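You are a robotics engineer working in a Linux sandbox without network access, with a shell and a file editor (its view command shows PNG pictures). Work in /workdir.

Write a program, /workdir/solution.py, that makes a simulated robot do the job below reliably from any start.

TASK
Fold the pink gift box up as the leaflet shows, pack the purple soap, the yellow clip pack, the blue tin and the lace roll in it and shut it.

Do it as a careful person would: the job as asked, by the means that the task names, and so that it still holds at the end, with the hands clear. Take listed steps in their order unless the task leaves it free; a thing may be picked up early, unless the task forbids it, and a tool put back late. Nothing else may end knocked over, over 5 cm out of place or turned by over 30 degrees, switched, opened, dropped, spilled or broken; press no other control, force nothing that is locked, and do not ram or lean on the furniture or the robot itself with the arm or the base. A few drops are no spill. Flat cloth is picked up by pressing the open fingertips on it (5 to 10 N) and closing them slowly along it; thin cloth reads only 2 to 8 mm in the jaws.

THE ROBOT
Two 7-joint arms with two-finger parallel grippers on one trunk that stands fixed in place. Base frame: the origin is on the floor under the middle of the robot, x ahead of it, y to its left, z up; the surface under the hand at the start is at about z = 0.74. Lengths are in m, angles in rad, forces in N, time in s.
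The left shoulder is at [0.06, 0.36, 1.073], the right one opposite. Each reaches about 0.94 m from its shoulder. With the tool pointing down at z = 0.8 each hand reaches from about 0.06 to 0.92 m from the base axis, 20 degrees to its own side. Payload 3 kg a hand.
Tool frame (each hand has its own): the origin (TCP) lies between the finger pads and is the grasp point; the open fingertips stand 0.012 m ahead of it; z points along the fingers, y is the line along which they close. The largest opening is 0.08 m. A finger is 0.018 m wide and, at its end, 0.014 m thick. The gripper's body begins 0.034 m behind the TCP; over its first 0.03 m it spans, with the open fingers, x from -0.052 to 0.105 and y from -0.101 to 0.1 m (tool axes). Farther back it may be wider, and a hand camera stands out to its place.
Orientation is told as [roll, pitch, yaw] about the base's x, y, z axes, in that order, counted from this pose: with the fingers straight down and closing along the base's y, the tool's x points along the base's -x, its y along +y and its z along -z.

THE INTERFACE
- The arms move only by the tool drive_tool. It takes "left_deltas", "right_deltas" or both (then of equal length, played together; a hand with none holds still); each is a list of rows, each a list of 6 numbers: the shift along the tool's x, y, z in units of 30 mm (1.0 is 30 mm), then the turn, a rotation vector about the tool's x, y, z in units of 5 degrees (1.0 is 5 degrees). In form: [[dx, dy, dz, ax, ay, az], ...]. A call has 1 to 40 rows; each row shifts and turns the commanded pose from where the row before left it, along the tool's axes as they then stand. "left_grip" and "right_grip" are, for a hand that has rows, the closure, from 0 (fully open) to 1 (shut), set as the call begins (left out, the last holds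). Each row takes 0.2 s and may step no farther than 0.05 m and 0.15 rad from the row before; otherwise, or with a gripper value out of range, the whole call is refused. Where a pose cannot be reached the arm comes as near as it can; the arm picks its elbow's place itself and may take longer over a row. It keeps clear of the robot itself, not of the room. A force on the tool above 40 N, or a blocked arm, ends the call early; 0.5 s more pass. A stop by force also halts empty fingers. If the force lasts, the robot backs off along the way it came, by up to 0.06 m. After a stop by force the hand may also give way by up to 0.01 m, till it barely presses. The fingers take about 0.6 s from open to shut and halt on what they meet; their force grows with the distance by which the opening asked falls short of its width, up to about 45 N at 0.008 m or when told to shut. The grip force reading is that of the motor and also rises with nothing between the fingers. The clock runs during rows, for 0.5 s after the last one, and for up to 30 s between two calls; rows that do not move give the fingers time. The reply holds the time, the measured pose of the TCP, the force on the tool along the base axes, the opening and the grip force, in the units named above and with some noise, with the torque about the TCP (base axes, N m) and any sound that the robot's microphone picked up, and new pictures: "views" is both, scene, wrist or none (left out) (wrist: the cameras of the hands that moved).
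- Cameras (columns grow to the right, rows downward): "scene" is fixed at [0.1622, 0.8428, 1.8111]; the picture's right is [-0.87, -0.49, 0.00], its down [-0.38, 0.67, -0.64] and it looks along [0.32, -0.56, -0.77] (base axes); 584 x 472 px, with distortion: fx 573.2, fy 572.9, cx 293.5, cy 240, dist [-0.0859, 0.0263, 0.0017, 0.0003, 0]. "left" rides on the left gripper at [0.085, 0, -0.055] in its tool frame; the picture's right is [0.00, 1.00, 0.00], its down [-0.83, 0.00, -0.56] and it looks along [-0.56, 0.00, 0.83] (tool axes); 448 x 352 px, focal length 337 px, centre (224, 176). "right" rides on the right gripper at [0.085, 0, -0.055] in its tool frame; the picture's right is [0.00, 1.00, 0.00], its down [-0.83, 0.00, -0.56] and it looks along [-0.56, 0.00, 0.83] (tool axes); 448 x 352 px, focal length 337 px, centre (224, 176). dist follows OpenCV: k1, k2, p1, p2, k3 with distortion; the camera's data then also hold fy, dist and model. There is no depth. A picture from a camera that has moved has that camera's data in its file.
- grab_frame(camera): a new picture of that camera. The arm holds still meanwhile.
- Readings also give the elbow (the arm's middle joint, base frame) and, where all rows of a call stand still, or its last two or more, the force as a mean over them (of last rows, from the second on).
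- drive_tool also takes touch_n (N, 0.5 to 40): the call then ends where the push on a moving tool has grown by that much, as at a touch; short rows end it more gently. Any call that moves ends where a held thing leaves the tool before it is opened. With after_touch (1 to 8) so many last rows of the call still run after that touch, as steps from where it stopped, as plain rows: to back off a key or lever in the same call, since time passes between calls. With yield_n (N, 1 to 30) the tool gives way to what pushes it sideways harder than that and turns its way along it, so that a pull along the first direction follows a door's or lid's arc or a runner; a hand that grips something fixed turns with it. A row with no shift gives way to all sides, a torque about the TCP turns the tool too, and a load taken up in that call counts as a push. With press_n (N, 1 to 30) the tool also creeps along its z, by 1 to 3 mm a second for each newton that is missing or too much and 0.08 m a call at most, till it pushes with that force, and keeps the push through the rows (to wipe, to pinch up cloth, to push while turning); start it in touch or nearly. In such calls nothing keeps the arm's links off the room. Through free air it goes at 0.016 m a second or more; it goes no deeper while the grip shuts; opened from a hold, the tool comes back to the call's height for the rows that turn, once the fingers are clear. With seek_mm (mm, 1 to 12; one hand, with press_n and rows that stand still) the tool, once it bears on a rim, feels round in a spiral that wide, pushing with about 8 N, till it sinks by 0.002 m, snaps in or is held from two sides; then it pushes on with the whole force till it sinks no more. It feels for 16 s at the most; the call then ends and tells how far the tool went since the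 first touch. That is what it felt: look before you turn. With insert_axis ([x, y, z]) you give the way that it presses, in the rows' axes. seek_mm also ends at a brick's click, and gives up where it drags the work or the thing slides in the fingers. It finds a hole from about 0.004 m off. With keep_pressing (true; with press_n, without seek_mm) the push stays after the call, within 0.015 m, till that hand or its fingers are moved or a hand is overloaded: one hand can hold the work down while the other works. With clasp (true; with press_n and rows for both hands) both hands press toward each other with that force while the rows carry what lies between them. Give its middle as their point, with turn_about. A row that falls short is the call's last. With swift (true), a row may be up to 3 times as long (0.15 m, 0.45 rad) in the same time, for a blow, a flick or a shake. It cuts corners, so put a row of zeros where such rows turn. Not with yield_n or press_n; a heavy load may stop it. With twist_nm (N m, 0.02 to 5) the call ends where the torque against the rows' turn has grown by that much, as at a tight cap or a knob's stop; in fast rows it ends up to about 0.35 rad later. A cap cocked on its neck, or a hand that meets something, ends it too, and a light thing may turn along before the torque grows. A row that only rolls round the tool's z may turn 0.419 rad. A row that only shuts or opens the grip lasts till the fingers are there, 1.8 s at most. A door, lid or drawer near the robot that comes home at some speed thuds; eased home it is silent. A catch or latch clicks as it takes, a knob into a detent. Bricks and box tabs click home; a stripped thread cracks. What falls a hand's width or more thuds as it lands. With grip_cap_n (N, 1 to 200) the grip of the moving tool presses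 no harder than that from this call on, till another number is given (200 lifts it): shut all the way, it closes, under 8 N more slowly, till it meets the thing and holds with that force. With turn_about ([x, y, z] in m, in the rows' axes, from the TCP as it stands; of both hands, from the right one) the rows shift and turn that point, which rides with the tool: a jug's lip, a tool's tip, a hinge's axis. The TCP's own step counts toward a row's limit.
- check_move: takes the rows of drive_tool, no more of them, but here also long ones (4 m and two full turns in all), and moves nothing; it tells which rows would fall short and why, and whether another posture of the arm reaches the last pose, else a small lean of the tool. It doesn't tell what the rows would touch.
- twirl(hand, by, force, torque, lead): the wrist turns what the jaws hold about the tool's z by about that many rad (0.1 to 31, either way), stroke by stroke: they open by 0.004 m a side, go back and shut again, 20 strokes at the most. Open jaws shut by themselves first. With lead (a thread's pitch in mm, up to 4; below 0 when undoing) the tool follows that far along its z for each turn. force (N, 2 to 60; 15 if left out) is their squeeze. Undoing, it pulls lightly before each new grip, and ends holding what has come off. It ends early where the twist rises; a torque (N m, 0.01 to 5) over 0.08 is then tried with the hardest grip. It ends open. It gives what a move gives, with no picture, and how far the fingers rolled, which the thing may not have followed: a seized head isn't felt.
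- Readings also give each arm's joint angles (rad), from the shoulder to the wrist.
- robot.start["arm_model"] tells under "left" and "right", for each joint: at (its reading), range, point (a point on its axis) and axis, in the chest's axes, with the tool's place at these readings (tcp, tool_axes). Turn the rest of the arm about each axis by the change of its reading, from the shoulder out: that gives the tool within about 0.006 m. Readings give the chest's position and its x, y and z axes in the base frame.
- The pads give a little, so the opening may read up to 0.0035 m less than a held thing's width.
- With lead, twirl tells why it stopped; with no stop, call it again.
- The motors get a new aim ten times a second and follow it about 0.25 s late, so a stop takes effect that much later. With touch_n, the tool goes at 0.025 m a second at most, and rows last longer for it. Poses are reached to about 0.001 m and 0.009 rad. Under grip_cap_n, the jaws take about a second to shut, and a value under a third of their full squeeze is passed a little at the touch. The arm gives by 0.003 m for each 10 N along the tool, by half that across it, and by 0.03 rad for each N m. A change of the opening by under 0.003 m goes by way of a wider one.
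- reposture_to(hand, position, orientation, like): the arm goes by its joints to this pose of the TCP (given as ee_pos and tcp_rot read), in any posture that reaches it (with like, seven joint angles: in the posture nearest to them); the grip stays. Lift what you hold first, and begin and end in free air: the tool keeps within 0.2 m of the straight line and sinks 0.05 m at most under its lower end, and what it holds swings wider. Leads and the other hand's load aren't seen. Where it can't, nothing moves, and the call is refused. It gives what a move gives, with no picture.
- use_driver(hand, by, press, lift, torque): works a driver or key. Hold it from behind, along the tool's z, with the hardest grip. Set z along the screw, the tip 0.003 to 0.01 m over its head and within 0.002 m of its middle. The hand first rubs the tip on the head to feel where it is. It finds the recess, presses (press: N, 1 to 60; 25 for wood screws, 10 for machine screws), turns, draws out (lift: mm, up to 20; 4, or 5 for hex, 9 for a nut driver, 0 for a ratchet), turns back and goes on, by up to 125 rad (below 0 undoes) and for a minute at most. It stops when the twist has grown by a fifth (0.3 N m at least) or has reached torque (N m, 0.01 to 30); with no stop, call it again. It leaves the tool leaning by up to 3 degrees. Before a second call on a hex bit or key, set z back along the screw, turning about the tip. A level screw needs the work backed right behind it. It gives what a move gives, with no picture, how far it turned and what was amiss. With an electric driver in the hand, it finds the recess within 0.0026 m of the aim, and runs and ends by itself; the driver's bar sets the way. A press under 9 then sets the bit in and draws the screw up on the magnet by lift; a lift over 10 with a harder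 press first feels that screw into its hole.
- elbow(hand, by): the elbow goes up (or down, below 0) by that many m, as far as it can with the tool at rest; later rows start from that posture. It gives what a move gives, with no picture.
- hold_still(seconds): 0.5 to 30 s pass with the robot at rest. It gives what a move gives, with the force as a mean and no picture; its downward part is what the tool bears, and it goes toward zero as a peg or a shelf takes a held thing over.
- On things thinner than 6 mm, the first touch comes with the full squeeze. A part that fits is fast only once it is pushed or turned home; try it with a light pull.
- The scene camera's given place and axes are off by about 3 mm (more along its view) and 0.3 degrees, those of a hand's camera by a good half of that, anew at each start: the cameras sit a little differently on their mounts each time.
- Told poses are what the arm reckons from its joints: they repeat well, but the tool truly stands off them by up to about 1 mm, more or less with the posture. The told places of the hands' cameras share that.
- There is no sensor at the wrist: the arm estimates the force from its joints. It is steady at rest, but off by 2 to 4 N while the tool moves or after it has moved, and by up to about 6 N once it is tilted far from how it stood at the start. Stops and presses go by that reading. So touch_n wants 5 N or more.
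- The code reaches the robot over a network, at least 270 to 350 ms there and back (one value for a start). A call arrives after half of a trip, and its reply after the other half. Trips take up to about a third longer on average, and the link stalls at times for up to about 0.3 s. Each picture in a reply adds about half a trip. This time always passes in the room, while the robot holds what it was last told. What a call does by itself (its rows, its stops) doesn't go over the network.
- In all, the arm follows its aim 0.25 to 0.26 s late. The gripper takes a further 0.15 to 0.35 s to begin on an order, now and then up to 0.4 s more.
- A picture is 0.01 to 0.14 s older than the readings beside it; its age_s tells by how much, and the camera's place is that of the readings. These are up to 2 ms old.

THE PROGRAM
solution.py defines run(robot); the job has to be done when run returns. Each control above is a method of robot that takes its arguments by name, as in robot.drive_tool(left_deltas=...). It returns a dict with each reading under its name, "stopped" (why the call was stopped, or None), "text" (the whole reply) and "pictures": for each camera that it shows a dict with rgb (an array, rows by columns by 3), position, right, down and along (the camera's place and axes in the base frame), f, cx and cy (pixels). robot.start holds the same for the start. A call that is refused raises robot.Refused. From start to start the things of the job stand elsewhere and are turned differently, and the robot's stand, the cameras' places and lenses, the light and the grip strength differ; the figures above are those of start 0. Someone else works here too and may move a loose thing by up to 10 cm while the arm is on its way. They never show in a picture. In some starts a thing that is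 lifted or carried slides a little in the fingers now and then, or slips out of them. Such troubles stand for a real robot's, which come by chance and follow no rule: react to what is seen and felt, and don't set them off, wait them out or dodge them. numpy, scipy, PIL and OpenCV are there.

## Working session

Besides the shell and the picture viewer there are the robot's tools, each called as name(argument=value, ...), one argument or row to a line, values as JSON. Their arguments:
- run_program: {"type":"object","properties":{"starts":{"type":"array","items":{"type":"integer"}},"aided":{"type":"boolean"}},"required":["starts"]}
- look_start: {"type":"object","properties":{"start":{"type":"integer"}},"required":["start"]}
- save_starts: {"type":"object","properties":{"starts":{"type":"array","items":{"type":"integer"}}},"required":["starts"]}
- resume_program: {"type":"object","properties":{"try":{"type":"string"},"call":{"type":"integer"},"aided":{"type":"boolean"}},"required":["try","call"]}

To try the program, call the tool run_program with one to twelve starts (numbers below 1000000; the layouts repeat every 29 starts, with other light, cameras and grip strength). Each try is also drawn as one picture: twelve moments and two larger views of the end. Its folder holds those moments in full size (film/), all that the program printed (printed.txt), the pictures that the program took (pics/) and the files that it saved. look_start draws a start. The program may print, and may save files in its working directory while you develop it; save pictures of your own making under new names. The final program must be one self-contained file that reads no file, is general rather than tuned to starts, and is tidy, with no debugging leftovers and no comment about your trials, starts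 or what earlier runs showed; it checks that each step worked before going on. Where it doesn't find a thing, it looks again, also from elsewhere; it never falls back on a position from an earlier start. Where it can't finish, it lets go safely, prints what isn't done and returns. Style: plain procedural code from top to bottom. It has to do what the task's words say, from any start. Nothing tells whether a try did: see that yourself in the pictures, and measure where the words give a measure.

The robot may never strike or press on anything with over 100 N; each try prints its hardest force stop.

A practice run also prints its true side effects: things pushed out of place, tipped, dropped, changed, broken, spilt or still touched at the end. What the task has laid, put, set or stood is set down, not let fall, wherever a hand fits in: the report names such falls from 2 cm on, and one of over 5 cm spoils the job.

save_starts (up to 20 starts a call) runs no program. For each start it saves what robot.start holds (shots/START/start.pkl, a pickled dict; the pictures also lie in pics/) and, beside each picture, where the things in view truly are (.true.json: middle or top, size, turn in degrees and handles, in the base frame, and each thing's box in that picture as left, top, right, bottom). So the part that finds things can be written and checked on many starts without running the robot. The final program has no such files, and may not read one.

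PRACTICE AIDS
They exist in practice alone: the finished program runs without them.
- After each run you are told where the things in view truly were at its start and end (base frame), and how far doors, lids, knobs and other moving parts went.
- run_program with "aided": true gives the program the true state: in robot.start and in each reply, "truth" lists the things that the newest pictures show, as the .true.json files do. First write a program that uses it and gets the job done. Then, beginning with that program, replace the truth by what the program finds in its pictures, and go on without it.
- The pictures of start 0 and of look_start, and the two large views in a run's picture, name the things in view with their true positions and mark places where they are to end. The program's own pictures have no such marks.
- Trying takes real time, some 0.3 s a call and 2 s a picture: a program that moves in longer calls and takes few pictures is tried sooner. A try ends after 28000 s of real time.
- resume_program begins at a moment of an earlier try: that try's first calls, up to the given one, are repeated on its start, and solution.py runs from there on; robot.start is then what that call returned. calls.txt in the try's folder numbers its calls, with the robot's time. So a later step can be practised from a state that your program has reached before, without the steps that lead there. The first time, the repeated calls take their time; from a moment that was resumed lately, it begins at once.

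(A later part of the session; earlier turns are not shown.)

```bash
cd /workdir && cat src/p4.py
```

```text
# ---------------------------------------------------------------- the folds

FRONT_PARTS = ("front wall", "wall top", "inner wall")


def both_ways(fold, *arguments):
    """A two-handed step with either hand as the worker."""
    return [fold(worker, holder, *arguments) for worker, holder in (HANDS, HANDS[::-1])]


def panel_edge(panels, finger, length, most, seconds):
    """The free edge of flat panels, `length` from their crease, that is to be held at the angle `most`.

    finger(x, z) is the pose whose pushing edge is x from the crease and z over the table.
    """
    inward = (fingertip(finger(0, 0)) - fingertip(finger(length, 0))) / length
    return SimpleNamespace(panels=panels, finger=finger, length=length, inward=inward, most=most, seconds=seconds)


def first_stroke(worker, edge, most, seconds):
    """Feel how high the card lies, then lift its edge by friction, which leaves it standing a little."""
    finger, length = edge.finger, edge.length
    return unless(
        lambda: sum(state.angles[panel] for panel in edge.panels) > 12,
        go({worker: [finger(length - 22, 20), finger(length - 22, CARD + 4)]}, step=20),
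        go({worker: finger(length - 22, CARD - FEEL_DEPTH)}, step=1.5, rest=1, feel=True),
        go({worker: [finger(length - 22, 8), finger(length + 4, 8)]}, step=10),
        go({worker: [finger(length + 4, 0.8), finger(length - 6, 0.8)]}, step=1.5, rest=2, force=14 * edge.inward),
        go({worker: [finger(length * cos(a) - 6, 0.8 + length * sin(a)) for a in range(0, most + 1, 3)]}, hold=seconds))


def edge_lift(worker, edge):
    """Get in under a flat panel's edge and push the panel over."""
    finger, length, most = edge.finger, edge.length, edge.most
    arm = length - 9

    def lean(angle):
        return np.interp(angle, (60, 110), (0, 25))

    def behind(angle):
        off = 1.5 + 18 * max(0, -sin(angle + lean(angle)))
        return finger(arm * cos(angle) + off * sin(angle), 1.5 + arm * sin(angle) - off * cos(angle), lean(angle))

    rising = [finger((length - 1.5) * cos(a), max(2, length * sin(a) - 11), lean(a)) for a in range(15, 91, 5)]
    away = 34 if most < 140 else 12
    return [
        *first_stroke(worker, edge, 33, 2),
        go({worker: [finger(length + 4, length / 2), finger(length + 6, 7), finger(length + 6, 4), finger(length + 5, 2)]},
           step=8),
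        go({worker: rising + [behind(a) for a in [*range(95, most, 5), most]]}, hold=edge.seconds),
        go({worker: [behind(a) for a in range(most - 10, 95, -10)]
            + [finger(12, arm + 2, 18), finger(away, arm + 6, 15), finger(away, 75, 15)]})]


def hold_and_lift(worker, holder, press, width, edge):
    """Crease a flat panel while the other hand, this far open, holds the card down at the pose `press`."""
    return [go({holder: lifted(press, 72), worker: edge.finger(edge.length + 16, 75)},
               openings={holder: width, worker: NEARLY_SHUT}),
            go({holder: lifted(press, 7)}, step=20),
            go({holder: lifted(press, -8)}, step=2, rest=2, force=(0, 0, -27) - 5 * edge.inward),
            *edge_lift(worker, edge),
            go({holder: [press, lifted(press, 72)]})]


def side_edge(s, part, crease, v, *fold):
    def finger(x, z, lean=0):
        return mirrored(tip(crease + x, v, z, 180, -lean, at=(-9, 0)), s)

    return panel_edge([f"{NAME_OF[s]} {part}"], finger, *fold)


def side_ways(s, both_flat):
    """The holder stands in line with the push or, if the other side is flat too, across it at one end."""
    stands = [(tip(-52, v, CARD, 0, -20, at=(9, 0)), NEARLY_SHUT, v) for v in (0, -40, 40)]
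    stands += [(tip(-58, e * 35, CARD, 180 + 90 * e, -25, at=(9, 0)), 72, -e * 40) for e in (-1, 1)] * both_flat
    return [way for press, width, v in stands
            for way in both_ways(hold_and_lift, mirrored(press, s), width, side_edge(s, "side", 91.5, v, 49.5, 138, 6))]


def ear_name(s, e):
    return f"{NAME_OF[s]} {'back' if e > 0 else 'front'} ear"


def fold_ear(worker, holder, s, e):
    """Pinch the tip of the back (e = 1) or front (e = -1) ear and swing it in about its crease."""
    arm, first = 47 if e > 0 else 49, np.clip(state.angles[ear_name(s, e)], 0, 100)

    def ear(angle, z=27, out=0):
        pose = tip(91.5 + out - arm * sin(angle), e * (63 + arm * cos(angle)), z, 180 - e * (90 - angle))
        return mirrored(pose, s)

    def wall(z):
        return tip(-s * (91.5 + 0.176 * (z - 1.5)), -e * (40 + 0.2 * (z - 27)), z, 90, -22 * e, -10 * s)

    return [go({holder: wall(90), worker: ear(first, 90, 4)}, openings={holder: 40, worker: 40}),
            go({holder: wall(27), worker: ear(first, 27, 4)}, step=20),
            go({holder: wall(27), worker: ear(first)}, openings={holder: 0, worker: 0}, rest=4),
            go({worker: [ear(a) for a in np.linspace(first, 152, 23)[1:]]}, hold=7),
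            go({worker: [ear(a) for a in np.linspace(152, 90, 10)[1:]]}),
            go({holder: [], worker: []}, openings={holder: 32, worker: 32}, rest=3),
            go({holder: wall(90), worker: ear(90, 90)})]


def ear_ways(s, e):
    return both_ways(fold_ear, s, e)


def curl_front_wall(worker, s):
    """Raise the flat front wall and roll its top and the inner wall over the ears, with open jaws.

    Of two creases this close, the one that gives first takes all the bending. So the finger
    bears near the inner wall's root till the wall top has been creased.
    """
    gap = 54

    def finger(v, z, u=-52):
        return mirrored(tip(u, v, z, 0, 0, -3 if z < 30 else 0, at=(0, gap / 2 + 14)), s)

    def toward(angle):
        return np.array([-cos(angle), sin(angle)])

    def bearing(front, top, inner, out):
        """The point of the inner wall's face that is `out` from its root, with the creases at these angles."""
        root = (-66.7, 1.5) + 49 * toward(front) + 6.5 * toward(front + top)
        return root + out * toward(front + top + inner) - 1.5 * toward(front + top + inner + 90)

    def raising(angle):
        front = (angle - 15) / 1.4
        v, z = bearing(front, (angle - front) / 2, (angle - front) / 2, 47 if angle < 90 else 40)
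        return finger(v + np.interp(angle, (20, 50), (4, 0)), max(2, z - np.interp(angle, (25, 50, 89, 90), (24, 7, 7, 0))))

    edge = panel_edge(FRONT_PARTS, lambda x, z: finger(-122.2 - x, z, 15), 46.8, 130, 5)
    return finger(-185, 90, 15), gap, [
        *first_stroke(worker, edge, 57, 4),
        go({worker: [finger(-160, 48, 15), finger(-180, 35, 15), finger(-180, 7), finger(-178, 2)]}, step=10),
        go({worker: [finger(-172, 2), finger(-168, 2), *map(raising, range(20, 35, 2))]}),
        go({worker: [raising(a) for a in range(35, edge.most + 1, 5)]}, hold=edge.seconds),
        go({worker: [raising(a) for a in range(120, 89, -10)] + [finger(-145, 85), finger(-145, 56)]}, step=12),
        go({worker: [finger(-112, 66), finger(-85, 73), finger(*bearing(86, 14, 14, 18))]}, step=5),
        go({worker: [finger(*bearing(86, top, min(24, 6 + top / 1.8), 18)) for top in range(20, 71, 5)]}),
        go({worker: finger(-43, 45)}, step=1.5, hold=3),
        go({worker: [finger(-34, 52), finger(-18, 52), finger(-18, 38)]}, step=4)]


def scoop_front_wall(worker, s):
    """Stand a front wall up that is curled already: one finger pushes it, the other comes down inside."""
    def jaws(v, z, roll=38):
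        return mirrored(tip(-52, v, z, 0, 0, roll, at=(0, -20)), s)

    return jaws(-130, 90), 40, [
        go({worker: jaws(-130, 33)}, step=12),
        go({worker: [jaws(-97, 33), jaws(-69, 36)] + [jaws(-69, 37, roll) for roll in range(36, -1, -3)]}, step=4)]


def roll_front_wall(worker, holder, s, start):
    """After `start` has brought the jaws astride the wall, pinch it and press the tabs home with the palm."""
    def wall(z, out=0):
        return mirrored(tip(91.5 + out, 30, z, 90, 25), s)

    def astride(z, v=-63.5, lean=0):
        return mirrored(turned_about((0, -66.7, 1.5), (lean, 0, 0)) @ tip(-52, v, z), s)

    def rock(most):
        """If the tabs jam on the base, leaning the wall outward lifts them."""
        return go({worker: [astride(14, lean=a) for a in (*range(most), *[most] * 4, *range(most, -1, -1))]}, rest=2)

    hover, gap, moves = start(worker, s)
    latch = unless(tabs_home,
                   go({worker: astride(14, -60)}, openings={worker: 18}, step=2, rest=2),
                   go({worker: astride(14)}, openings={worker: 0}, step=2, rest=4),
                   *unless(lambda: opening(worker) < 11.5, rock(5), rock(9)),
                   go({worker: []}, grip_cap_n=7, rest=4),
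                   go({worker: astride(3)}, step=1.5, rest=3),
                   go({worker: []}, rest=2, force=(0, 0, -28), hold=2),
                   go({worker: astride(3)}, openings={worker: 12}, rest=8))
    recrease = unless(tabs_home,
                      go({worker: astride(14, -54)}, openings={worker: 30}, step=3, rest=2),
                      go({worker: astride(0, -54)}, step=1.5, rest=2),
                      go({worker: []}, rest=2, force=(0, 0, -32)),
                      go({worker: []}, rest=35),
                      go({worker: astride(14, -54)}, step=4, rest=1))
    flatten_top = unless(lambda: not tabs_home(),
                         go({worker: astride(66, -51)}, openings={worker: NEARLY_SHUT}, rest=3),
                         go({worker: astride(47, -51)}, step=2, rest=2, force=(0, 0, -18), hold=2),
                         go({worker: astride(80, -51)}, step=20))
    return [go({holder: wall(90, 4), worker: hover}, openings={holder: 40, worker: gap}),
            go({holder: wall(30, 4)}, step=20), go({holder: wall(30)}, openings={holder: 0}, rest=4), *moves,
            go({worker: astride(38, -54)}, openings={worker: 30}, step=4, rest=2),
            go({worker: astride(14, -54)}, step=4), *latch, *recrease, *latch,
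            go({worker: astride(12)}, openings={worker: 30}, step=4, rest=2), go({worker: astride(80)}, step=20),
            go({holder: []}, openings={holder: 34}, rest=3), go({holder: wall(90, 2)}, step=20), *flatten_top]


def tabs_home():
    return state.clicks >= 2


def front_wall_ways(start):
    return both_ways(roll_front_wall, 1, start) + both_ways(roll_front_wall, -1, start)


def rock_box(hand, s, v, stops):
    """Pinch a side at v and rock the box about the back wall's crease, to each stop: a tilt and the seconds there."""
    def wall(tilt, z=28):
        return mirrored(lid_swing(-tilt) @ tip(91.5, v - 0.7 * (z - 28), z, 90, -35), s)

    tilt = tilt_of(state.angles)
    moves = [go({hand: wall(tilt, 80)}, openings={hand: 40}), go({hand: wall(tilt)}, step=20),
             go({hand: wall(tilt)}, openings={hand: 0}, rest=4)]
    for end, seconds in stops:
        tilts = np.linspace(tilt, end, 2 + int(abs(end - tilt) / 3))
        moves.append(go({hand: [wall(a) for a in tilts[1:]]}, hold=seconds))
        tilt = end
    return moves + [go({hand: []}, openings={hand: 34}, rest=3), go({hand: wall(tilt, 80)}, step=20)]


def rocking_ways(*stops):
    return [rock_box(hand, s, v, stops) for v in (-10, 20) for hand in HANDS for s in NAME_OF]


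def back_wall_ways():
    """With the box stood on its back, the table folds the back wall against the ears. The box stays tipped."""
    return rocking_ways((91, 8), (41, 0))


def wing_ways(s):
    """The wings get only a light crease: their spring against the sides is what keeps the lid shut."""
    press = mirrored(tip(-52, 202, CARD, 0, -20, at=(9, 0)), s)
    return both_ways(hold_and_lift, press, NEARLY_SHUT, side_edge(s, "wing", 87.5, 198, 40.7, 100, 1))


def fold_flap(worker, holder, s):
    def finger(x, z, lean=0):
        return tip(s * 50, 238.4 + x, z, 270, -lean, at=(-9, 0))

    press = tip(0, 146, CARD, 90, -10, at=(9, 0))
    return hold_and_lift(worker, holder, press, 60, panel_edge(["flap"], finger, 41.6, 157, 8))


def flap_ways():
    return [fold_flap("left", "right", -1), fold_flap("right", "left", 1)]


def rest_box(tipped, later):
    """Tip the box back onto its lid, or set it on its base, till it is seen to rest so."""
    for _ in range(TRIES):
        if state.angles["tipped"] == tipped:
            return
        if attempt("rocking the box", [rocking_ways((tilt_of(state.angles | {"tipped": tipped}), 0))] + later):
            state.angles["tipped"] = tipped
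        look()
    raise Unfinished("the box would not rest on its " + ("lid" if tipped else "base"))


def crease(panel, ways, later, expected, good):
    """Fold a panel by one of ways() till it is seen to rest within `good`; `later` are the next steps' ways."""
    state.creased.append(panel)
    for _ in range(TRIES):
        if PANELS[panel][0] == "lid":
            rest_box(True, later)
        if attempt(panel, [ways()] + later):
            state.angles[panel] = expected
        look([{panel: angle} for angle in range(0, 121, 8)])
        if good[0] <= state.angles[panel] <= good[1]:
            return
    raise Unfinished(f"the {panel} could not be folded")


def lock_front_wall():
    """Roll the front wall till its tabs click into their slots and it is seen to stay."""
    locked = dict(zip(FRONT_PARTS, (90, 82, 99)))
    shapes = [(a, b, c) for a in (0, 25, 45, 65, 90) for b in (0, 25, 50, 80) for c in (0, 25, 50, 75, 100)]
    state.creased += FRONT_PARTS
    for _ in range(TRIES):
        if state.angles["front wall"] <= 70:
            state.clicks = 0
        curled = sum(state.angles[part] for part in FRONT_PARTS) > 125
        if attempt("front wall", [front_wall_ways(scoop_front_wall if curled else curl_front_wall)]):
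            state.angles.update(locked)
        look([dict(zip(FRONT_PARTS, shape)) for shape in shapes])
        if tabs_home() and state.angles["front wall"] > 70:
            state.angles.update(locked)
            state.creased = [panel for panel in state.creased if "front" not in panel and panel not in locked]
            return
    raise Unfinished("the front wall did not lock")


def fold_box():
    """Sides, ears, front wall, back wall, wings and flap, in the leaflet's order."""
    first = min(NAME_OF, key=lambda s: troubles_at(state.place[None], side_ways(s, True)).min())
    ears = [(s, e) for s in NAME_OF for e in (-1, 1)]
    later = [ear_ways(s, e) for s, e in ears] + [front_wall_ways(curl_front_wall)]
    for s in (first, -first):
        crease(NAME_OF[s] + " side", partial(side_ways, s, s == first), later, 81, (70, 100))
    for s, e in ears:
        crease(ear_name(s, e), partial(ear_ways, s, e), later, 88, (78, 105))
    lock_front_wall()
    later = [wing_ways(s) for s in NAME_OF] + [flap_ways()]
    state.angles["tipped"] = True
    crease("back wall", back_wall_ways, later, 40, (32, 60))
    for s in NAME_OF:
        crease(NAME_OF[s] + " wing", partial(wing_ways, s), later, 50, (38, 75))
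    crease("flap", flap_ways, [], 92, (86, 120))
    rest_box(False, [packing_ways(), shutting_ways()])
    state.creased.append("lid")
```

```bash
cd /workdir && cat src/p3.py
```

```text
# ---------------------------------------------------------------- looking

def footprint():
    """Points round the table space that the box needs, in the box frame; till it is packed, with its lid laid down."""
    frames = panel_frames((0, 0, 0), state.angles if state.packing else state.angles | {"back wall": 0})
    corners = np.vstack([apply(pose, outline(name, CARD / 2))[:, :2] for name, pose in frames.items()])
    hull = cv2.convexHull(corners.astype(np.float32))[:, 0]
    return np.vstack([np.linspace(a, b, int(np.linalg.norm(b - a) / 30) + 1, endpoint=False)
                      for a, b in zip(hull, np.roll(hull, -1, 0))])


def box_middle():
    rim = footprint()
    return apply(box_frame(), (*(rim.min(0) + rim.max(0)) / 2, 0))[:2]


def photograph(poses):
    """Pictures from these poses or, if the arms can't get there, from where they have stopped."""
    wide = {hand: 80 for hand in HANDS}
    for _ in range(2):
        try:
            travel(poses, rest=2, pictures=True, openings=wide)
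            if not any(map(wound_up, HANDS)):
                return new_views()
            zero_drift()
            break
        except Trouble as trouble:
            print("on the way to a look:", trouble)
            let_go()
            zero_drift()
    set_openings(wide, pictures=True)
    return new_views()


def facing_poses(x, y, height=220):
    """Both hands over the table, their cameras looking at (x, y) from either side."""
    x = np.clip(x, 400, 620)
    return {hand: tip(x, y + s * 170, TABLE_Z + height, -90 * s) for hand, s in SIDE_OF.items()}


def locate(views, choices=()):
    """Find the box and the angles of its creased panels in these pictures; False if they don't fit."""
    fit(views, reaches=(10, 6))
    if mismatch(views) > 0.015:
        search(views, state.place[2] + np.arange(-24, 25, 4))
        fit(views, reaches=(10, 6))
    scan(views, choices)
    fit(views, state.creased)
    for turns in (np.arange(-24, 25, 4), np.arange(-180, 180, 6)):
        if mismatch(views) > 0.025:
            search(views, state.place[2] + turns)
            fit(views, reaches=(10, 6))
            scan(views, choices)
            for name in state.creased:
                scan(views, [{name: angle} for angle in range(0, 121, 12)])
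            fit(views, state.creased)
    return mismatch(views) < 0.04


def locate_stance(views, choices):
    """Like locate, for a box that may have been left on its base or tipped back."""
    place, angles, results = state.place, state.angles, []
    for tipped in (angles["tipped"], not angles["tipped"]):
        state.place, state.angles = place, angles | {"tipped": tipped}
        found = locate(views, choices)
        results.append((mismatch(views), found, state.place, state.angles))
        if results[0][0] < 0.01 or state.packing or "back wall" not in state.creased:
            break
    _, found, state.place, state.angles = min(results, key=lambda result: result[0])
    return found


def look(choices=()):
    """Measure the box from above with both hands' cameras."""
    for height in (220, 300, 380, 240):
        middle = box_middle()
        found = locate_stance(photograph(facing_poses(*middle, height)), choices)
        if found and np.linalg.norm(box_middle() - middle) < 50:
            return
    raise Unfinished("the box could not be made out")


def survey():
    """Find the table's edge, the board and the flat box, and learn how the cameras sit."""
    for x, y in ((540, 0), (480, -60), (600, 60), (540, 0)):
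        views = photograph({"left": tip(x, 480 + y, 1140, -90), "right": tip(x, -300 + y / 2, 1090, 90, 12)})
        state.edge = find_table_edge(views)
        search(views, range(-180, 180, 5))
        fit(views)
        if mismatch(views) > 0.05 or not map_obstacles(views):
            continue
        x, y = box_middle()
        views += photograph(facing_poses(x, y))
        views += photograph({hand: tip(np.clip(x - 60, 370, 540), y + s * 150, TABLE_Z + 250)
                             for hand, s in SIDE_OF.items()})
        fit(views, calibrate=True)
        if max(mismatch([view]) for view in views[2:]) < 0.02:
            return
        state.mount = {hand: np.zeros(6) for hand in HANDS}
    raise Unfinished("the flat box or the goods were not found")


# ---------------------------------------------------------------- where to work on the box

FEEL_DEPTH = 2.5


def go(paths, hold=0, feel=False, force=None, **options):
    """One move of a step: poses of the box frame for each hand, and the seconds to stay after it.

    With feel, the hand ends the move FEEL_DEPTH below a surface, and its later heights count from there.
    With force, it ends the move against something and is set to push so; its next move keeps that push.
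    """
    paths = {hand: way if isinstance(way, list) else [way] for hand, way in paths.items()}
    return SimpleNamespace(paths=paths, hold=hold, feel=feel, force=force, skips=[], options=options)


def unless(condition, *moves):
    """These moves, each to be left out if condition() is true when its turn comes."""
    for one in moves:
        one.skips.append(condition)
    return moves


def excess(values):
    """By how much the greatest of each row of values is over 0."""
    return np.maximum(values, 0).max(-1)


def room_at(points):
    cells = (points[..., 1::-1] - MAP_CORNER[::-1]) / MAP_CELL
    return sample(state.room, np.clip(cells, 0, np.array(state.room.shape[::-1]) - 1))


def box_trouble(boxes, margin=0):
    """How badly the box would lie in these frames: near the board or the leaflet, or off the table."""
    points = footprint() @ np.swapaxes(boxes[:, :2, :2], 1, 2) + boxes[:, None, :2, 3]
    return (2 * excess(state.margin + margin - room_at(points)) + 2 * excess(points[..., 0] - state.edge - TABLE_DEPTH)
            + excess(200 - points[..., 0]) + np.maximum(0, state.edge + 60 - boxes[:, 0, 3]))


def unit(vectors):
    return vectors / np.linalg.norm(vectors, axis=-1, keepdims=True)


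def arm_shape(hand, poses):
    """An arm with its elbow up: its reach, the wrist's bend, and spheres (middle, radius) round wrist and forearm."""
    axis = poses[..., :3, 2]
    flange = poses[..., :3, 3] - 210 * axis
    arm = flange - shoulder(hand)
    outward = unit(arm - (arm * axis).sum(-1, keepdims=True) * axis)
    wrist, right = flange - 88 * outward, np.cross(axis, outward)
    arm = wrist - shoulder(hand)
    reach, ahead = np.linalg.norm(arm, axis=-1), unit(arm * (1, 1, 0))
    forearm = 12 + np.degrees(np.arcsin(-arm[..., 2] / reach) + np.arccos(np.clip((reach + 47500 / reach) / 786, -1, 1)))
    back = sin(forearm)[..., None] * (0, 0, 1) - cos(forearm)[..., None] * ahead
    bend = np.degrees(np.arctan2(-axis[..., 2], (axis * ahead).sum(-1))) - forearm
    spheres = [(flange - 40 * axis, 48), (flange + 40 * axis, 48), (wrist, 55), (wrist + 85 * right, 47),
               (wrist + 70 * right + 90 * back, 45), (wrist + 15 * right + 190 * back, 58)]
    return SimpleNamespace(reach=reach, bend=bend, spheres=spheres)


def hand_trouble(hand, poses):
    """How badly a hand would do in each row of poses: out of reach, or near what it must not touch."""
    wrist, arm = poses[..., :3, 3] - 210 * poses[..., :3, 2], arm_shape(hand, poses)
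    twist = np.abs(heading(hand, poses) - easy_heading(hand, poses))
    ends = np.array([(0, 103, -34), (0, -103, -34), (107, 0, -52), (0, 0, 12)], float)
    ends = ends @ np.swapaxes(poses[..., :3, :3], -1, -2) + poses[..., None, :3, 3]
    heights = ends[..., 2] - TABLE_Z
    beyond = (ends[..., 0] - 0.3 * heights).max(-1) - state.edge - TABLE_DEPTH
    crowding = np.max([(40 - room_at(ends[..., k, :])) * (heights[..., k] < 35) for k in range(4)], 0)
    return (excess(arm.reach - 675) + 0.02 * arm.reach.max(-1) - 12 + excess(260 - arm.reach) + excess(300 - wrist[..., 0])
            + 4 * excess(-25 - arm.bend) + 2 * excess(twist - 140) + 2 * excess(beyond) + 2 * excess(crowding))


def arms_gap(poses):
    """The gap between the arms at each pair of poses."""
    left, right = (arm_shape(hand, poses[hand]).spheres for hand in HANDS)
    return np.min([np.linalg.norm(a - b, axis=-1) - size - more for a, size in left for b, more in right], 0)


def arms_trouble(poses):
    """How near the arms come to touching or crossing, in each row of pairs of poses."""
    wrists = {hand: (pose[..., :3, 3] - 230 * pose[..., :3, 2])[..., :2] for hand, pose in poses.items()}
    trouble = 2.5 * excess(28 - arms_gap(poses))
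    for hand, other in (HANDS, HANDS[::-1]):
        arm, wrist = wrists[other] - shoulder(other)[:2], wrists[hand] - shoulder(other)[:2]
        part = (arm * wrist).sum(-1) / (arm * arm).sum(-1)
        aside = SIDE_OF[hand] * (arm[..., 0] * wrist[..., 1] - arm[..., 1] * wrist[..., 0]) / np.linalg.norm(arm, axis=-1)
        trouble = trouble + excess((175 - aside) * (part < 0.92))
    return trouble


def snapshots(moves):
    """The hands' poses at moments through a step, one for every few centimetres that a hand goes."""
    shots, now = [], {}
    for one in moves:
        for index in range(max(len(way) for way in one.paths.values())):
            now = dict(now, **{hand: way[index] for hand, way in one.paths.items() if index < len(way)})
            if not shots or max(np.abs((now[hand] - shots[-1][hand])[:3] * (100, 100, 100, 1)).max() for hand in now) > 35:
                shots.append(now)
        if one.hold or one.force is not None:
            shots.append(now)
    return shots


def step_trouble(moves, boxes):
    """How badly these moves would go with the box in each of these frames."""
    shots = snapshots(moves)
    poses = {hand: boxes[:, None] @ np.array([shot[hand] for shot in shots]) for hand in shots[0]}
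    total = sum(hand_trouble(hand, poses[hand]) for hand in poses)
    return total + arms_trouble(poses) if len(poses) == 2 else total


def rehearse(moves, place):
    """Whether the robot says that it could make these moves with the box at that place."""
    box = on_table(place)
    stages = [{hand: box @ shot[hand] if hand in shot else parked(hand) for hand in HANDS} for shot in snapshots(moves)]
    return can_follow(stages_to(stages[0])[1:] + stages[1:])


def troubles_at(places, ways, failures=()):
    """How badly each way of doing a step would go at each place; failures (way, place) count against."""
    table = np.array([step_trouble(moves, on_table(places)) for moves in ways])
    for number, place in failures:
        table[number] += 14 * (np.abs(places - place) < (30, 30, 15)).all(1)
    return table


def workable(ways, troubles, place, limit):
    """The number of the best way that is under this limit of trouble and passes its rehearsal, or None."""
    return next((k for k in np.argsort(troubles) if troubles[k] < limit and rehearse(ways[k], place)), None)


def best_place(steps, failures):
    """The place that suits the first of these steps, and as far as can be the others too."""
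    places = np.stack(np.meshgrid(state.edge + np.arange(60, 340, 12), np.arange(-40, 380, 20),
                                  np.arange(-130, -40, 10), indexing="ij"), -1).reshape(-1, 3)
    lying = box_trouble(on_table(places), 8)
    places, lying = places[lying < lying.min() + 25], lying[lying < lying.min() + 25]
    table = troubles_at(places, steps[0], failures)
    troubles = [table.min(0)] + [troubles_at(places, ways).min(0) for ways in steps[1:]]
    later = np.minimum(np.max(troubles, 0), 40) + 0.3 * np.minimum(np.mean(troubles, 0), 40)
    costs = 2 * (lying + troubles[0]) + later + 0.05 * np.abs(places[:, 2] + 90)
    first = places[costs.argmin()]
    for _ in range(10):
        best = costs.argmin()
        if workable(steps[0], table[:, best], places[best], troubles[0][best] + 10) is not None:
            return places[best]
        costs += 1000 * (np.abs(places - places[best]) < (20, 30, 15)).all(1)
    return first


def side_grip(s, v, z, yaw=90):
    """The pose for pinching a raised side as it stands, at a height of 28, or one on the way there."""
    tilt = tilt_of(state.angles)
    lean = turned_about((s * 91.5, 0, CARD / 2), (0, s * (90 - state.angles[NAME_OF[s] + " side"]), 0))
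    return lid_swing(-tilt) @ lean @ tip(s * 91.5, v, 28, yaw, -min(tilt, 35)) @ frame((0, 0, 28 - z))


def carry_to(target):
    """Pinch a raised side, slide the box to an open spot, turn it there and slide it to the target."""
    rim = footprint()
    centre = (rim.min(0) + rim.max(0)) / 2
    start, end = (np.array([*apply(on_table(place), (*centre, 0))[:2], place[2]]) for place in (state.place, target))
    spots = [(x, y) for x in state.edge + np.arange(90, 340, 30) for y in np.arange(0, 460, 30)]
    routes, swing = [], wrap(end[2] - start[2])
    for turn in (swing, swing - 360 * np.sign(swing)):
        for spot in spots + [start[:2], end[:2]]:
            corners = [start, (*spot, start[2]), (*spot, start[2] + turn), (*end[:2], start[2] + turn)]
            routes.append(np.vstack([np.linspace(a, b, 12) for a, b in zip(corners, corners[1:])]))
    routes = np.array(routes)
    boxes = on_table(routes) @ frame((*-centre, 0))
    lying = box_trouble(boxes.reshape(-1, 4, 4)).reshape(boxes.shape[:2])
    costs = 2 * lying.max(1) + lying.mean(1) + 0.02 * np.linalg.norm(np.diff(routes, axis=1), axis=2).sum(1)
    grips = [(hand, s, yaw) for hand in HANDS for s in NAME_OF if state.angles[NAME_OF[s] + " side"] > 55
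             for yaw in ((90, 270) if state.angles["back wall"] < 15 else (90,))]
    if not grips:
        return
    costs = np.array([costs + 2 * hand_trouble(hand, boxes @ side_grip(s, 0, 28, yaw)) for hand, s, yaw in grips])
    which, route = np.unravel_index(costs.argmin(), costs.shape)
    hand, s, yaw = grips[which]
    grip = side_grip(s, 0, 28, yaw)
    perform([go({hand: side_grip(s, 0, 90, yaw)}, openings={hand: 40}), go({hand: grip}, step=20),
             go({hand: grip}, openings={hand: 0}, rest=4)], spots=routes[route])
    way = [box @ frame((0, 0, 1.5)) @ grip for box in boxes[route, [0, 11, *range(13, 24), 35]]]
    way = [pose for k, pose in enumerate(way) if k == 0 or not np.allclose(pose, way[k - 1])]
    try:
        drive({hand: way + [boxes[route, -1] @ grip]}, step=16, rest=1)
    finally:
        held = state.aim[hand] @ np.linalg.inv(grip)
        state.place = np.array([*held[:2, 3], np.degrees(np.arctan2(held[1, 0], held[0, 0]))])
    perform([go({hand: grip}, openings={hand: 30}, rest=2), go({hand: side_grip(s, 0, 80, yaw)}, step=20)], hover=False)


def parked(hand, *spots):
    """A pose that faces the box, out of the way of the other hand's work on it and at these spots."""
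    s = SIDE_OF[hand]
    y = s * (360 + max(s * spot[1] for spot in (box_middle(), *spots)))
    return tip(450, np.clip(y, -480, 640), TABLE_Z + 260, -90 * s, -12)


def perform(moves, hover=True, spots=()):
    """Play a step's moves; after the first, which only hovers, see that the box is still in its place."""
    if hover:
        zero_drift()
        first, moves = moves[0], moves[1:]
        poses = {hand: box_frame() @ first.paths[hand][0] if hand in first.paths else parked(hand, *spots)
                 for hand in HANDS}
        travel(poses, rest=2, pictures=True, **first.options)
        views, place = new_views(), state.place
        wrong = mismatch(views, sliver=15)
        fit(views, reaches=(8, 4), give=0.5)
        shift, state.place = np.linalg.norm((state.place - place) * (1, 1, 2)), place
        if shift > 4 + state.doubts or wrong > 0.035 * (1 + state.doubts):
            state.doubts += 1
            raise Trouble("the box is not where it was")
        state.doubts = 0
    level, push = {hand: np.zeros(3) for hand in HANDS}, {}
    for one in moves:
        if any(skip() for skip in one.skips):
            continue
        shifts = {hand: frame(level[hand] + push.pop(hand, 0)) for hand in one.paths}
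        move({hand: [shifts[hand] @ pose for pose in way] for hand, way in one.paths.items()}, **one.options)
        for hand in one.paths:
            if one.feel:
                level[hand][2] = np.clip((tool_pose(hand) - state.aim[hand])[2, 3] - FEEL_DEPTH, -1, 1.5)
            if one.force is not None:
                push[hand] = bear(hand, one.force)
        if one.hold:
            wait(one.hold)


def choose_way(steps, failures=(), carrying=True):
    """The number of the way to do the first of these steps; the box is moved first if it lies badly for that."""
    ways = steps[0]
    troubles = troubles_at(state.place[None], ways, failures)[:, 0]
    number = workable(ways, troubles, state.place, 15 - box_trouble(box_frame()[None])[0])
    if number is None and carrying and max(state.angles["left side"], state.angles["right side"]) > 55:
        place = best_place(steps, failures)
        if np.abs(wrap(place[2] - state.place[2])) > 4 or np.linalg.norm(place[:2] - state.place[:2]) > 8:
            carry_to(place)
            look()
            troubles = troubles_at(state.place[None], ways, failures)[:, 0]
    if number is None:
        number = workable(ways, troubles, state.place, 80)
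    return troubles.argmin() if number is None else number


def attempt(name, steps, carrying=True):
    """Choose a way to do the first of these steps and play it; False if that broke off."""
    earlier = state.tried.setdefault(name, [])
    try:
        number = choose_way(steps, earlier, carrying)
        earlier.append((number, state.place))
        perform(steps[0][number])
        return True
    except Trouble as trouble:
        print(f"{name}: {trouble}")
        let_go()
        return False
```

```bash
cd /workdir && ls runs | tail -16; ls runs/098*; cat src/dbg.py | head -130
```

```text
094_start143
095_start59
096_start59
097_start12
097_start14
097_start15
097_start20
097_start22
097_start25
097_start27
097_start3
097_start5
097_start7
097_start8
097_start9
098_start22
calls.txt
ck_108.pkl
ck_168.pkl
ck_218.pkl
ck_228.pkl
ck_262.pkl
ck_274.pkl
ck_287.pkl
ck_309.pkl
ck_332.pkl
ck_353.pkl
ck_366.pkl
ck_367.pkl
film
film.png
log.txt
pics
printed.txt
solution.py


# ======== development only
import pickle, os, time as _time, json as _json
np.set_printoptions(precision=1, suppress=True, linewidth=220)
CFG = _json.loads('''@CFG@''')
_D = SimpleNamespace(calls=0, T={}, new=[], done=[], log=None, n=0, t0=_time.time())
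_TN = {'left wing': 'left lid wing', 'right wing': 'right lid wing', 'flap': 'lid flap'}
def _ab(n): return ''.join(w[0] for w in n.split()).upper() if n != 'flap' else 'LF'
def _note(r):
    tr = r.get('truth')
    if tr:
        tr = tr['things'] if isinstance(tr, dict) else tr
        _D.new = [t['name'] for t in tr]; _D.T.update({t['name']: t for t in tr})
def _true():
    b = _D.T.get('pink gift box') if 'pink gift box' in _D.new else None
    an = {n: _D.T['pink gift box ' + _TN.get(n, n)]['now'] for n in PANELS if 'pink gift box ' + _TN.get(n, n) in _D.new}
    if not b: return None, an
    h = np.clip((b['centre'][2] * 1000 - 741.5) / 66.6, 0, 1); d = 66.6 * (1 - np.sqrt(1 - h * h)); an['tilt'] = np.degrees(np.arcsin(h))
    return np.array([b['centre'][0] * 1000 + d * sin(b['yaw']), b['centre'][1] * 1000 - d * cos(b['yaw']), b['yaw']]), an
class _Robot:
    def __init__(s, r): s.r = r; s.Refused = r.Refused; s.start = r.start
    def __getattr__(s, name):
        def call(*a, **k):
            t0 = _time.time()
            try: r = getattr(s.r, name)(*a, **k)
            except s.Refused as e: _say('REFUSED', name, e); raise
            _D.calls += 1; _note(r)
            if name == 'check_move': print(_D.calls, 'CHECK', f'{_time.time()-t0:.1f}s', len(k['left_deltas']), r['text'][:CFG.get('chk', 160)].replace('\n', ' / '), file=_D.log, flush=True)
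            if name == 'reposture_to' and wound_up(k['hand']): _say(_D.calls, 'UNWIND', k['hand'], np.degrees(state.reply[k['hand'] + '_joint angles']).round(), np.degrees(r[k['hand'] + '_joint angles']).round(), r['stopped'], f"t={r['time']:.0f}")
            if name in ('drive_tool', 'hold_still'):
                B = np.linalg.inv(box_frame()); keep = state.reply; state.reply = r
                t = f"{_D.calls} t={r['time']:.0f}"
                for h in HANDS:
                    if h + '_deltas' in k or name == 'hold_still':
                        t += f" {h[0]}{fingertip(B @ tool_pose(h))} F{np.round(B[:3, :3] @ np.array(r[h + '_wrist_force'])).astype(int)} o{opening(h):.0f}" + ''.join(f" q{j+1}={np.degrees(r[h + '_joint angles'][j]):.0f}" for j in (2, 4) if abs(r[h + '_joint angles'][j]) > 1.9) + (f"/{r[h + '_grasp_force']:.0f}" if r[h + '_grasp_force'] > 3 else '')
                state.reply = keep
                if r['stopped']: t += ' STOP ' + str(r['stopped'])[:200]
                t += ''.join(' ' + l[:200] for l in r['text'].split('\n') if 'heard' in l or 'short' in l)
                if name == 'drive_tool' and CFG.get('peek') and _D.step in CFG['peek'] and k.get('views') != 'wrist':
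                    cam = CFG.get('cam', 'scene'); cam = [h for h in HANDS if h + '_deltas' in k][-1] if cam == 'own' else cam
                    _note(s.r.grab_frame(camera=cam)); _D.calls += 1; p, an = _true()
                    t += ' | ' + ' '.join(f'{_ab(n)}={a:.0f}' for n, a in an.items() if n in CFG.get('show', PANELS) and abs(a) > 0.6)
                    if p is not None: t += f" box{apply(B, (*p[:2], 740))[:2]} {wrap(p[2] - state.place[2]):.0f}"
                print(t, file=_D.log, flush=True)
            return r
        return call
def _say(*a):
    print(*a, file=_D.log, flush=True)
_new_views = new_views
def new_views():
    _D.n += 1
    keep = {k: v for k, v in vars(state).items() if k not in ('robot', 'room', 'tried')}
    if CFG.get('save', 1): pickle.dump(dict(state=keep, step=_D.step, calls=_D.calls), open(f'v{_D.n:03d}.pkl', 'wb'))
    _D.views = _new_views()
    return _D.views
def _report(tag):
    p, an = _true()
    t = f"{tag} v{_D.n} c{_D.calls} t={state.reply['time']:.0f} at[{state.place[0]:.0f},{state.place[1]:.0f},{state.place[2]:.0f}] mm={mismatch(_D.views):.3f}"
    if p is not None: t += f" err[{state.place[0]-p[0]:.1f},{state.place[1]-p[1]:.1f},{wrap(state.place[2]-p[2]):.1f}]"
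    if state.angles['tipped'] or an.get('tilt', 0) > 3: t += f" tilt={tilt_of(state.angles):.0f}/{an.get('tilt', -1):.0f}"
    for n in PANELS:
        if n == _D.step or (n in an and abs(an[n] - state.angles[n]) > 4) or (_D.step == 'front wall' and n in ('wall top', 'inner wall')) or (_D.step == 'shut' and n in ('lid', 'back wall', 'flap', 'left wing', 'right wing')):
            t += f" {_ab(n)}={state.angles[n]:.0f}/{an[n]:.0f}" if n in an else f" {_ab(n)}={state.angles[n]:.0f}"
    _say(t)
_look = look
def look(*a, **k):
    try: _look(*a, **k)
    finally:
        _report('  look'); pickle.dump(dict(state={k: v for k, v in vars(state).items() if k not in ('robot', 'tried')}, done=_D.done, calls=_D.calls, n=_D.n), open(f'ck_{_D.calls}.pkl', 'wb'))
_find = find
def find(name):
    l = _find(name); t = _D.T.get(name); sp, ins = in_box(l.place)
    _say(f"  find v{_D.n} c{_D.calls} L{l.level:.0f} " + (f"in{sp} y{wrap(2*(l.place[2]-state.place[2]-90))/2*(not GOODS[name].round):.0f}" if ins else f"{l.place}") + (f" err{l.place[:2] - np.array(t['centre'][:2]) * 1000}" if t else ''))
    if ins: _report('   box')
    return l
_carry_to = carry_to
def carry_to(t):
    _say('  carry', np.array(t)); _carry_to(t)
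def _step(fn, name):
    def wrapped(*a, **k):
        n = name(*a)
        if n in _D.done: return
        _D.step = n
        pickle.dump(dict(state={k: v for k, v in vars(state).items() if k not in ('robot', 'tried')}, done=_D.done, calls=_D.calls, n=_D.n), open(f'ck_{_D.calls}.pkl', 'wb'))
        if CFG.get('until') == n: raise SystemExit
        _say(f'{n} (call {_D.calls}, real {_time.time()-_D.t0:.0f})')
        out = fn(*a, **k); _D.done.append(n)
        if n == 'survey': _report(f'  edge {state.edge}')
        return out
    return wrapped
survey = _step(survey, lambda: 'survey')
crease = _step(crease, lambda p, *a: p)
lock_front_wall = _step(lock_front_wall, lambda *a: 'front wall')
_rest_box = rest_box
def rest_box(tipped, later):
    if state.angles['tipped'] != tipped: _say(f'rest {tipped} (call {_D.calls})')
    if not tipped: _D.step = 'upright'
    _rest_box(tipped, later)
_pack = pack
def pack(name):
    if name in CFG.get('mess', {}):
        onto, part, z = CFG['mess'][name]
        l = find(name); hand, grip = best_grip(name, l); pick_up(name, l, hand, grip)
        d = (state.lying[onto].place[:2] - l.place[:2]) * part; up = lifted(state.aim[hand], z)
        drive({hand: [up, frame((*d, 0)) @ up]}, step=10, rest=1); release(hand, name, grip); _say('  messed', name)
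    _pack(name)
pack = _step(pack, lambda n, *a: n)
_pack_goods = pack_goods
def pack_goods():
    if 'lace roll' not in _D.done: _pack_goods()
if 'shut_box' in globals(): shut_box = _step(shut_box, lambda *a: 'shut')
TRIES = CFG.get('tries', TRIES)
_begin = begin
def begin(robot):
    _D.log = open('log.txt', 'w'); _D.step = ''
    _begin(_Robot(robot)); _note(robot.start)
    if CFG.get('resume'):
        c = pickle.load(open(CFG['resume'], 'rb'))
        vars(state).update(c['state']); state.angles.setdefault('tipped', False); _D.done = c['done'] + CFG.get('done', []); _D.calls = c['calls']; _D.n = c['n']
_print = print
def print(*a, **k):
    if 'file' not in k and _D.log: _print('!!', *a, file=_D.log, flush=True)
    _print(*a, **k)
```

```bash
cd /workdir && grep -n "front wall" runs/098_start22/log.txt | head; awk '/^front wall/{f=1} f{print} /^back wall/{exit}' runs/098_start22/log.txt | cut -c1-170 | head -120
```

```text
1:front wall (call 108, real 284)
front wall (call 108, real 284)
109 CHECK 0.8s 27 every row is in reach
112 t=331 l[  15.  -225.8   90.3] F[ 1 -1  0] o54 r[96.1 29.2 89.6] F[-1 -1  2] o40
113 t=332 r[95.4 29.9 30.3] F[-1 -1  1] o40
114 t=334 r[91.4 30.1 30.3] F[-1 -1  2] o3/37
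115 t=336 l[  14.9 -187.8    9.4] F[0 0 1] o54
116 t=338 l[  14.8 -188.     3.6] F[ 1 -1  1] o54
117 t=340 l[  14.9 -213.8    8.8] F[1 1 1] o54
118 t=343 l[  14.5 -205.6    1.7] F[-1 -6  1] o53
119 t=345 l[  13.8 -203.8    2.1] F[-1 -8 -1] o53
120 t=347 l[  13.5 -202.5    1.3] F[ -1 -10   0] o53
121 t=348 l[  14.5 -197.9    2.8] F[ 1 -1  0] o54
122 t=350 l[  14.1 -193.9    2.6] F[ 0 -2  1] o54
123 t=355 l[  14.1 -172.1   39.2] F[ 2 -1  0] o54
124 t=360 l[  14.2 -172.1   39.2] F[2 0 0] o54 r[91.7 29.9 30. ] F[-1 -1  3] o3/37
125 t=363 l[ -52.1 -219.4    3.5] F[0 0 0] o54
126 t=366 l[ -52.7 -199.3   23.8] F[ 0  0 -1] o54
127 t=371 l[-52.1 -88.1  87.3] F[0 1 0] o54
128 t=377 l[-52.1 -88.2  87.3] F[0 1 0] o54 r[91.7 29.8 30. ] F[-1 -1  3] o3/37
129 t=381 l[ -52.4 -186.    55.1] F[0 0 0] o54
130 t=385 l[ -52.3 -104.4   73.5] F[1 1 0] o54
131 t=388 l[-51.9 -86.6  53.7] F[0 1 2] o54
132 t=390 l[-52.4 -83.3  44.3] F[0 0 0] o54
133 t=394 l[-52.4 -83.4  44.3] F[0 0 0] o54 r[91.7 29.9 29.9] F[-2  0  1] o3/37
134 t=397 l[-52.2 -58.8  36.8] F[0 0 0] o54
135 t=399 l[-52.4 -53.9  36.6] F[ 0 -1  0] o30
136 t=401 l[-52.5 -53.4  13. ] F[0 0 0] o30
137 t=403 l[-52.  -60.   13.4] F[0 0 0] o18
138 t=405 l[-52.4 -63.2  13.2] F[2 1 1] o3/38
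139 t=406 l[-52.3 -63.1  13.3] F[2 1 0] o3/9
140 t=410 l[-50.3 -62.7   4.1] F[4 1 4] o3/8
141 t=411 l[-50.4 -62.7   4.1] F[4 1 4] o3/8
142 t=413 l[-50.5 -62.3   3.2] F[-2 -6 23] o3/8
143 t=414 l[-50.4 -62.2   3.1] F[-2 -3 24] o3/8
144 t=416 l[-50.4 -62.2   3.1] F[ 0 -2 26] o3/8
145 t=419 l[-50.3 -62.2   3.1] F[ 0 -1 26] o3/8 r[91.4 29.5 30. ] F[-3  0  1] o3/37
146 t=423 l[-49.6 -62.    3.8] F[1 1 0] o12
147 t=426 l[-52.5 -53.3  13.4] F[1 0 1] o30
148 t=429 l[-50.5 -52.5   3.3] F[ 3  1 10] o30
149 t=430 l[-50.5 -52.5   3.3] F[ 3  1 10] o30
150 t=432 l[-50.5 -52.4   3.1] F[-2 -5 29] o30
151 t=434 l[-50.4 -52.4   3.1] F[ 0 -1 29] o30
152 t=442 l[-50.4 -52.3   3.1] F[ 0 -1 29] o30
153 t=444 l[-52.2 -53.4  12.8] F[0 1 0] o30
154 t=446 l[-52.3 -59.7  13.6] F[ 1 -1  0] o18
155 t=448 l[-52.  -63.   13.3] F[2 0 0] o3/37
156 t=450 l[-51.9 -62.9  13.3] F[1 0 0] o3/8
157 t=453 l[-50.6 -62.7   4. ] F[5 1 3] o3/8
158 t=454 l[-50.6 -62.6   4. ] F[5 1 4] o3/8
159 t=456 l[-50.6 -62.5   3.2] F[-1 -5 22] o3/9
160 t=458 l[-50.5 -62.5   3.1] F[-2 -1 26] o3/9
161 t=459 l[-50.5 -62.5   3.1] F[-1  0 26] o3/9
162 t=462 l[-50.4 -62.5   3.1] F[-1  0 26] o3/9 r[90.7 29.6 30. ] F[-4 -1  2] o3/37
163 t=466 l[-49.5 -62.5   3.8] F[1 0 1] o12
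164 t=468 l[-52.  -63.9  11.1] F[2 0 1] o30
165 t=470 l[-52.4 -63.8  78.9] F[1 0 0] o30
166 t=472 r[91.6 29.9 30. ] F[-2  1  2] o34
167 t=473 r[93.6 29.5 89.5] F[-1  0  0] o34
168 t=479 l[-170.1   90.5  220.1] F[ 0 -2  0] o80 r[169.7  99.2 219.7] F[0 1 0] o80
  look v19 c168 t=479 at[526,102,-91] mm=0.000 err[-0.0,-0.2,-0.5] FW=-1 WT=25 IW=0
169 CHECK 1.1s 27 every row is in reach
172 t=490 l[  14.8 -225.8   90.4] F[1 0 0] o54 r[95.5 29.7 89.8] F[-2  1  2] o40
173 t=492 r[95.4 29.6 30.4] F[-2  1  3] o40
174 t=493 r[91.2 29.8 30.2] F[-1  1  2] o3/37
175 t=498 l[ -52.8 -219.     4. ] F[0 0 0] o54
176 t=500 l[ -53.8 -201.7   24.5] F[-3 -8  0] o53
177 t=505 l[-52.9 -88.   88. ] F[ 1 -1  0] o54
178 t=511 l[-52.7 -88.1  87.8] F[ 1 -1  0] o54 r[91.2 29.6 30.3] F[-1  1  2] o3/37
179 t=515 l[ -52.2 -185.2   56.9] F[1 1 0] o54
180 t=519 l[ -52.2 -103.7   73.9] F[ 1 -1 -1] o54
181 t=522 l[-52.1 -87.2  55.2] F[1 0 1] o54
182 t=525 l[-51.7 -84.   45.4] F[ 1 -1  1] o54
183 t=528 l[-51.8 -84.   45.4] F[ 1 -1  1] o54 r[91.2 29.6 30.3] F[-1  2  3] o3/38
184 t=532 l[-52.5 -59.   37.5] F[0 0 1] o54
185 t=533 l[-52.5 -53.2  37.8] F[1 0 1] o30
186 t=535 l[-51.9 -53.5  13.4] F[0 0 1] o30
187 t=537 l[-51.7 -59.6  14.1] F[0 1 0] o18
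188 t=539 l[-51.9 -63.   13.8] F[1 1 0] o3/37
189 t=541 l[-52.  -63.   13.8] F[1 0 0] o3/8
190 t=544 l[-50.6 -62.6   4.8] F[6 1 5] o3/9
191 t=545 l[-50.6 -62.6   4.8] F[6 1 5] o3/9
192 t=547 l[-50.4 -62.3   3.1] F[-1 -6 22] o3/8
193 t=549 l[-50.3 -62.3   3. ] F[-2 -2 27] o3/8
194 t=550 l[-50.2 -62.3   3.1] F[ 1  1 25] o3/8
195 t=552 l[-50.2 -62.3   3. ] F[-1 -1 29] o3/8
196 t=554 l[-50.1 -62.3   3. ] F[-1 -1 29] o3/8 r[91.  29.4 30.4] F[-3  0  2] o3/37
197 t=558 l[-49.5 -62.2   3.9] F[0 0 1] o12
198 t=561 l[-52.1 -53.4  13.5] F[0 1 0] o30
199 t=564 l[-49.7 -52.9   3.2] F[4 1 7] o30
200 t=566 l[-49.7 -52.8   3.2] F[4 1 7] o30
201 t=568 l[-49.6 -52.7   2.9] F[-3 -7 31] o30
202 t=570 l[-49.6 -52.6   2.9] F[-1 -1 30] o30
203 t=578 l[-49.5 -52.5   2.9] F[-1 -1 30] o30
204 t=580 l[-51.5 -54.2  13.6] F[ 0 -1  0] o30
205 t=582 l[-51.7 -59.5  13.7] F[0 0 0] o18
206 t=584 l[-51.6 -63.1  13.8] F[2 1 1] o3/37
207 t=585 l[-51.5 -63.1  13.8] F[1 0 1] o3/8
208 t=588 l[-49.9 -62.5   4.8] F[4 1 5] o3/8
209 t=590 l[-50.  -62.5   4.8] F[4 1 5] o3/9
210 t=592 l[-49.9 -62.4   3.2] F[-2 -7 23] o3/9
211 t=593 l[-49.8 -62.4   3.2] F[-2 -1 27] o3/9
212 t=596 l[-49.6 -62.4   3.1] F[-1 -1 26] o3/8 r[90.7 29.3 30.4] F[-3  0  2] o3/37
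213 t=600 l[-49.1 -62.3   3.8] F[0 0 2] o12
214 t=602 l[-51.7 -62.7  11.4] F[ 1  0 -1] o30
215 t=604 l[-52.4 -63.5  78.8] F[0 1 0] o30
216 t=606 r[91.3 29.6 30.1] F[-2  1  2] o34
217 t=607 r[93.8 30.1 89.2] F[-1  2  2] o34
218 t=613 l[-169.3   90.1  219.4] F[2 0 0] o80 r[169.8  98.6 219.9] F[ 0  1 -1] o80
  look v21 c218 t=613 at[526,102,-92] mm=0.000 err[0.2,-0.0,-0.6] FW=2 WT=50 IW=50
219 CHECK 1.5s 28 every row is in reach
  carry [484.  60. -50.]
222 t=624 l[-108.7    0.3   88.5] F[ 1  0 -1] o40 r[364.2 -66.5 260.2] F[0 1 0] o80
223 t=626 l[-96.8   0.5  27.3] F[0 0 1] o40
224 t=628 l[-96.7   0.4  27.6] F[0 0 0] o3/37
225 t=633 l[ -29.  -104.7   27.7] F[ 1 -1  2] o3/38
226 t=634 l[-96.5  -0.   27.8] F[1 0 0] o30
227 t=636 l[-107.    -0.2   78. ] F[ 0 -1  0] o30
228 t=642 l[-130.4  188.8  220.6] F[ 0 -2 -1] o80 r[129.8 -29.9 219.9] F[0 1 1] o80
  look v23 c228 t=642 at[483,59,-50] mm=0.000 err[0.0,-0.2,0.0] FW=3/5 WT=-1/5 IW=11
229 CHECK 1.8s 28 every row is in reach
```

```bash
cd /workdir && for r in runs/097_*; do echo "$r: $(awk '/^front wall/{f=1} f&&/look/{print} /^back wall/{exit}' $r/log.txt | sed 's/.*at\[/[/' | cut -c1-110 | tr '\n' '|')"; done
```

```text
runs/097_start12: [489,98,-50] mm=0.001 err[0.2,0.2,0.1] FW=0/0 WT=0/-0 IW=1|[489,97,-50] mm=0.000 err[-0.2,0.1,-0.0] FW=89/89 WT=47/84 IW=99/95|
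runs/097_start14: [496,141,-50] mm=0.000 err[-0.3,0.4,0.2] FW=-0/0 WT=0/0 IW=1|[495,142,-50] mm=0.000 err[-0.1,0.7,0.3] FW=90/89 WT=49/84 IW=100/95|
runs/097_start15: [493,142,-50] mm=0.000 err[-0.3,-0.2,0.1] FW=-0/0 WT=1/-0 IW=0|[492,142,-50] mm=0.000 err[-0.3,0.1,0.3] FW=89/89 WT=80/85 IW=50/94|
runs/097_start20: [486,140,-50] mm=0.000 err[-0.2,-0.7,0.2] FW=-1/0 WT=1/-0 IW=1|[484,139,-50] mm=0.000 err[0.4,-1.1,0.1] FW=90/89 WT=51/84 IW=76/95|
runs/097_start22: [509,120,-84] mm=0.000 err[-0.3,0.2,0.2] FW=51 WT=45 IW=101/67 LFE=90/86|[460,280,-50] mm=0.001 err[-0.5,0.5,0.1] FW=51/52 WT=44/45 IW=100/67|[458,277,-50] mm=0.000 err[-0.3,-0.2,-0.6] FW=89/90 WT=80/81 IW=50/98|
runs/097_start25: [493,160,-50] mm=0.001 err[-1.0,-0.4,0.3] FW=-0/0 WT=0/-0 IW=0|[492,159,-50] mm=0.000 err[-0.9,-0.5,0.4] FW=89/89 WT=81/85 IW=26/94|
runs/097_start27: [492,180,-50] mm=0.000 err[-0.7,-0.5,0.2] FW=-1/0 WT=1/-0 IW=1|[491,179,-50] mm=0.000 err[-1.1,-0.1,0.1] FW=90/89 WT=46/84 IW=99/95|
runs/097_start3: [480,77,-50] mm=0.000 err[-0.4,-1.3,0.7] FW=89/89 WT=81/85 IW=26/94|
runs/097_start5: [510,50,-68] mm=0.001 err[-0.5,-0.3,-0.3] FW=83 WT=49/85 IW=100|
runs/097_start7: [495,121,-50] mm=0.000 err[-0.0,0.0,-0.1] FW=-0/0 WT=1/0 IW=1|[494,121,-50] mm=0.000 err[-0.6,-0.1,0.0] FW=89/89 WT=81/85 IW=26/94|
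runs/097_start8: [488,160,-50] mm=0.000 err[-0.9,-0.1,-0.0] FW=-0/0 WT=1/-0 IW=1|[487,161,-50] mm=0.000 err[-1.0,0.6,-0.0] FW=89/89 WT=48/85 IW=100/94|
runs/097_start9: [542,144,-79] mm=0.000 err[-0.7,-0.4,-0.3] FW=89 WT=79/85 IW=23/94|
```

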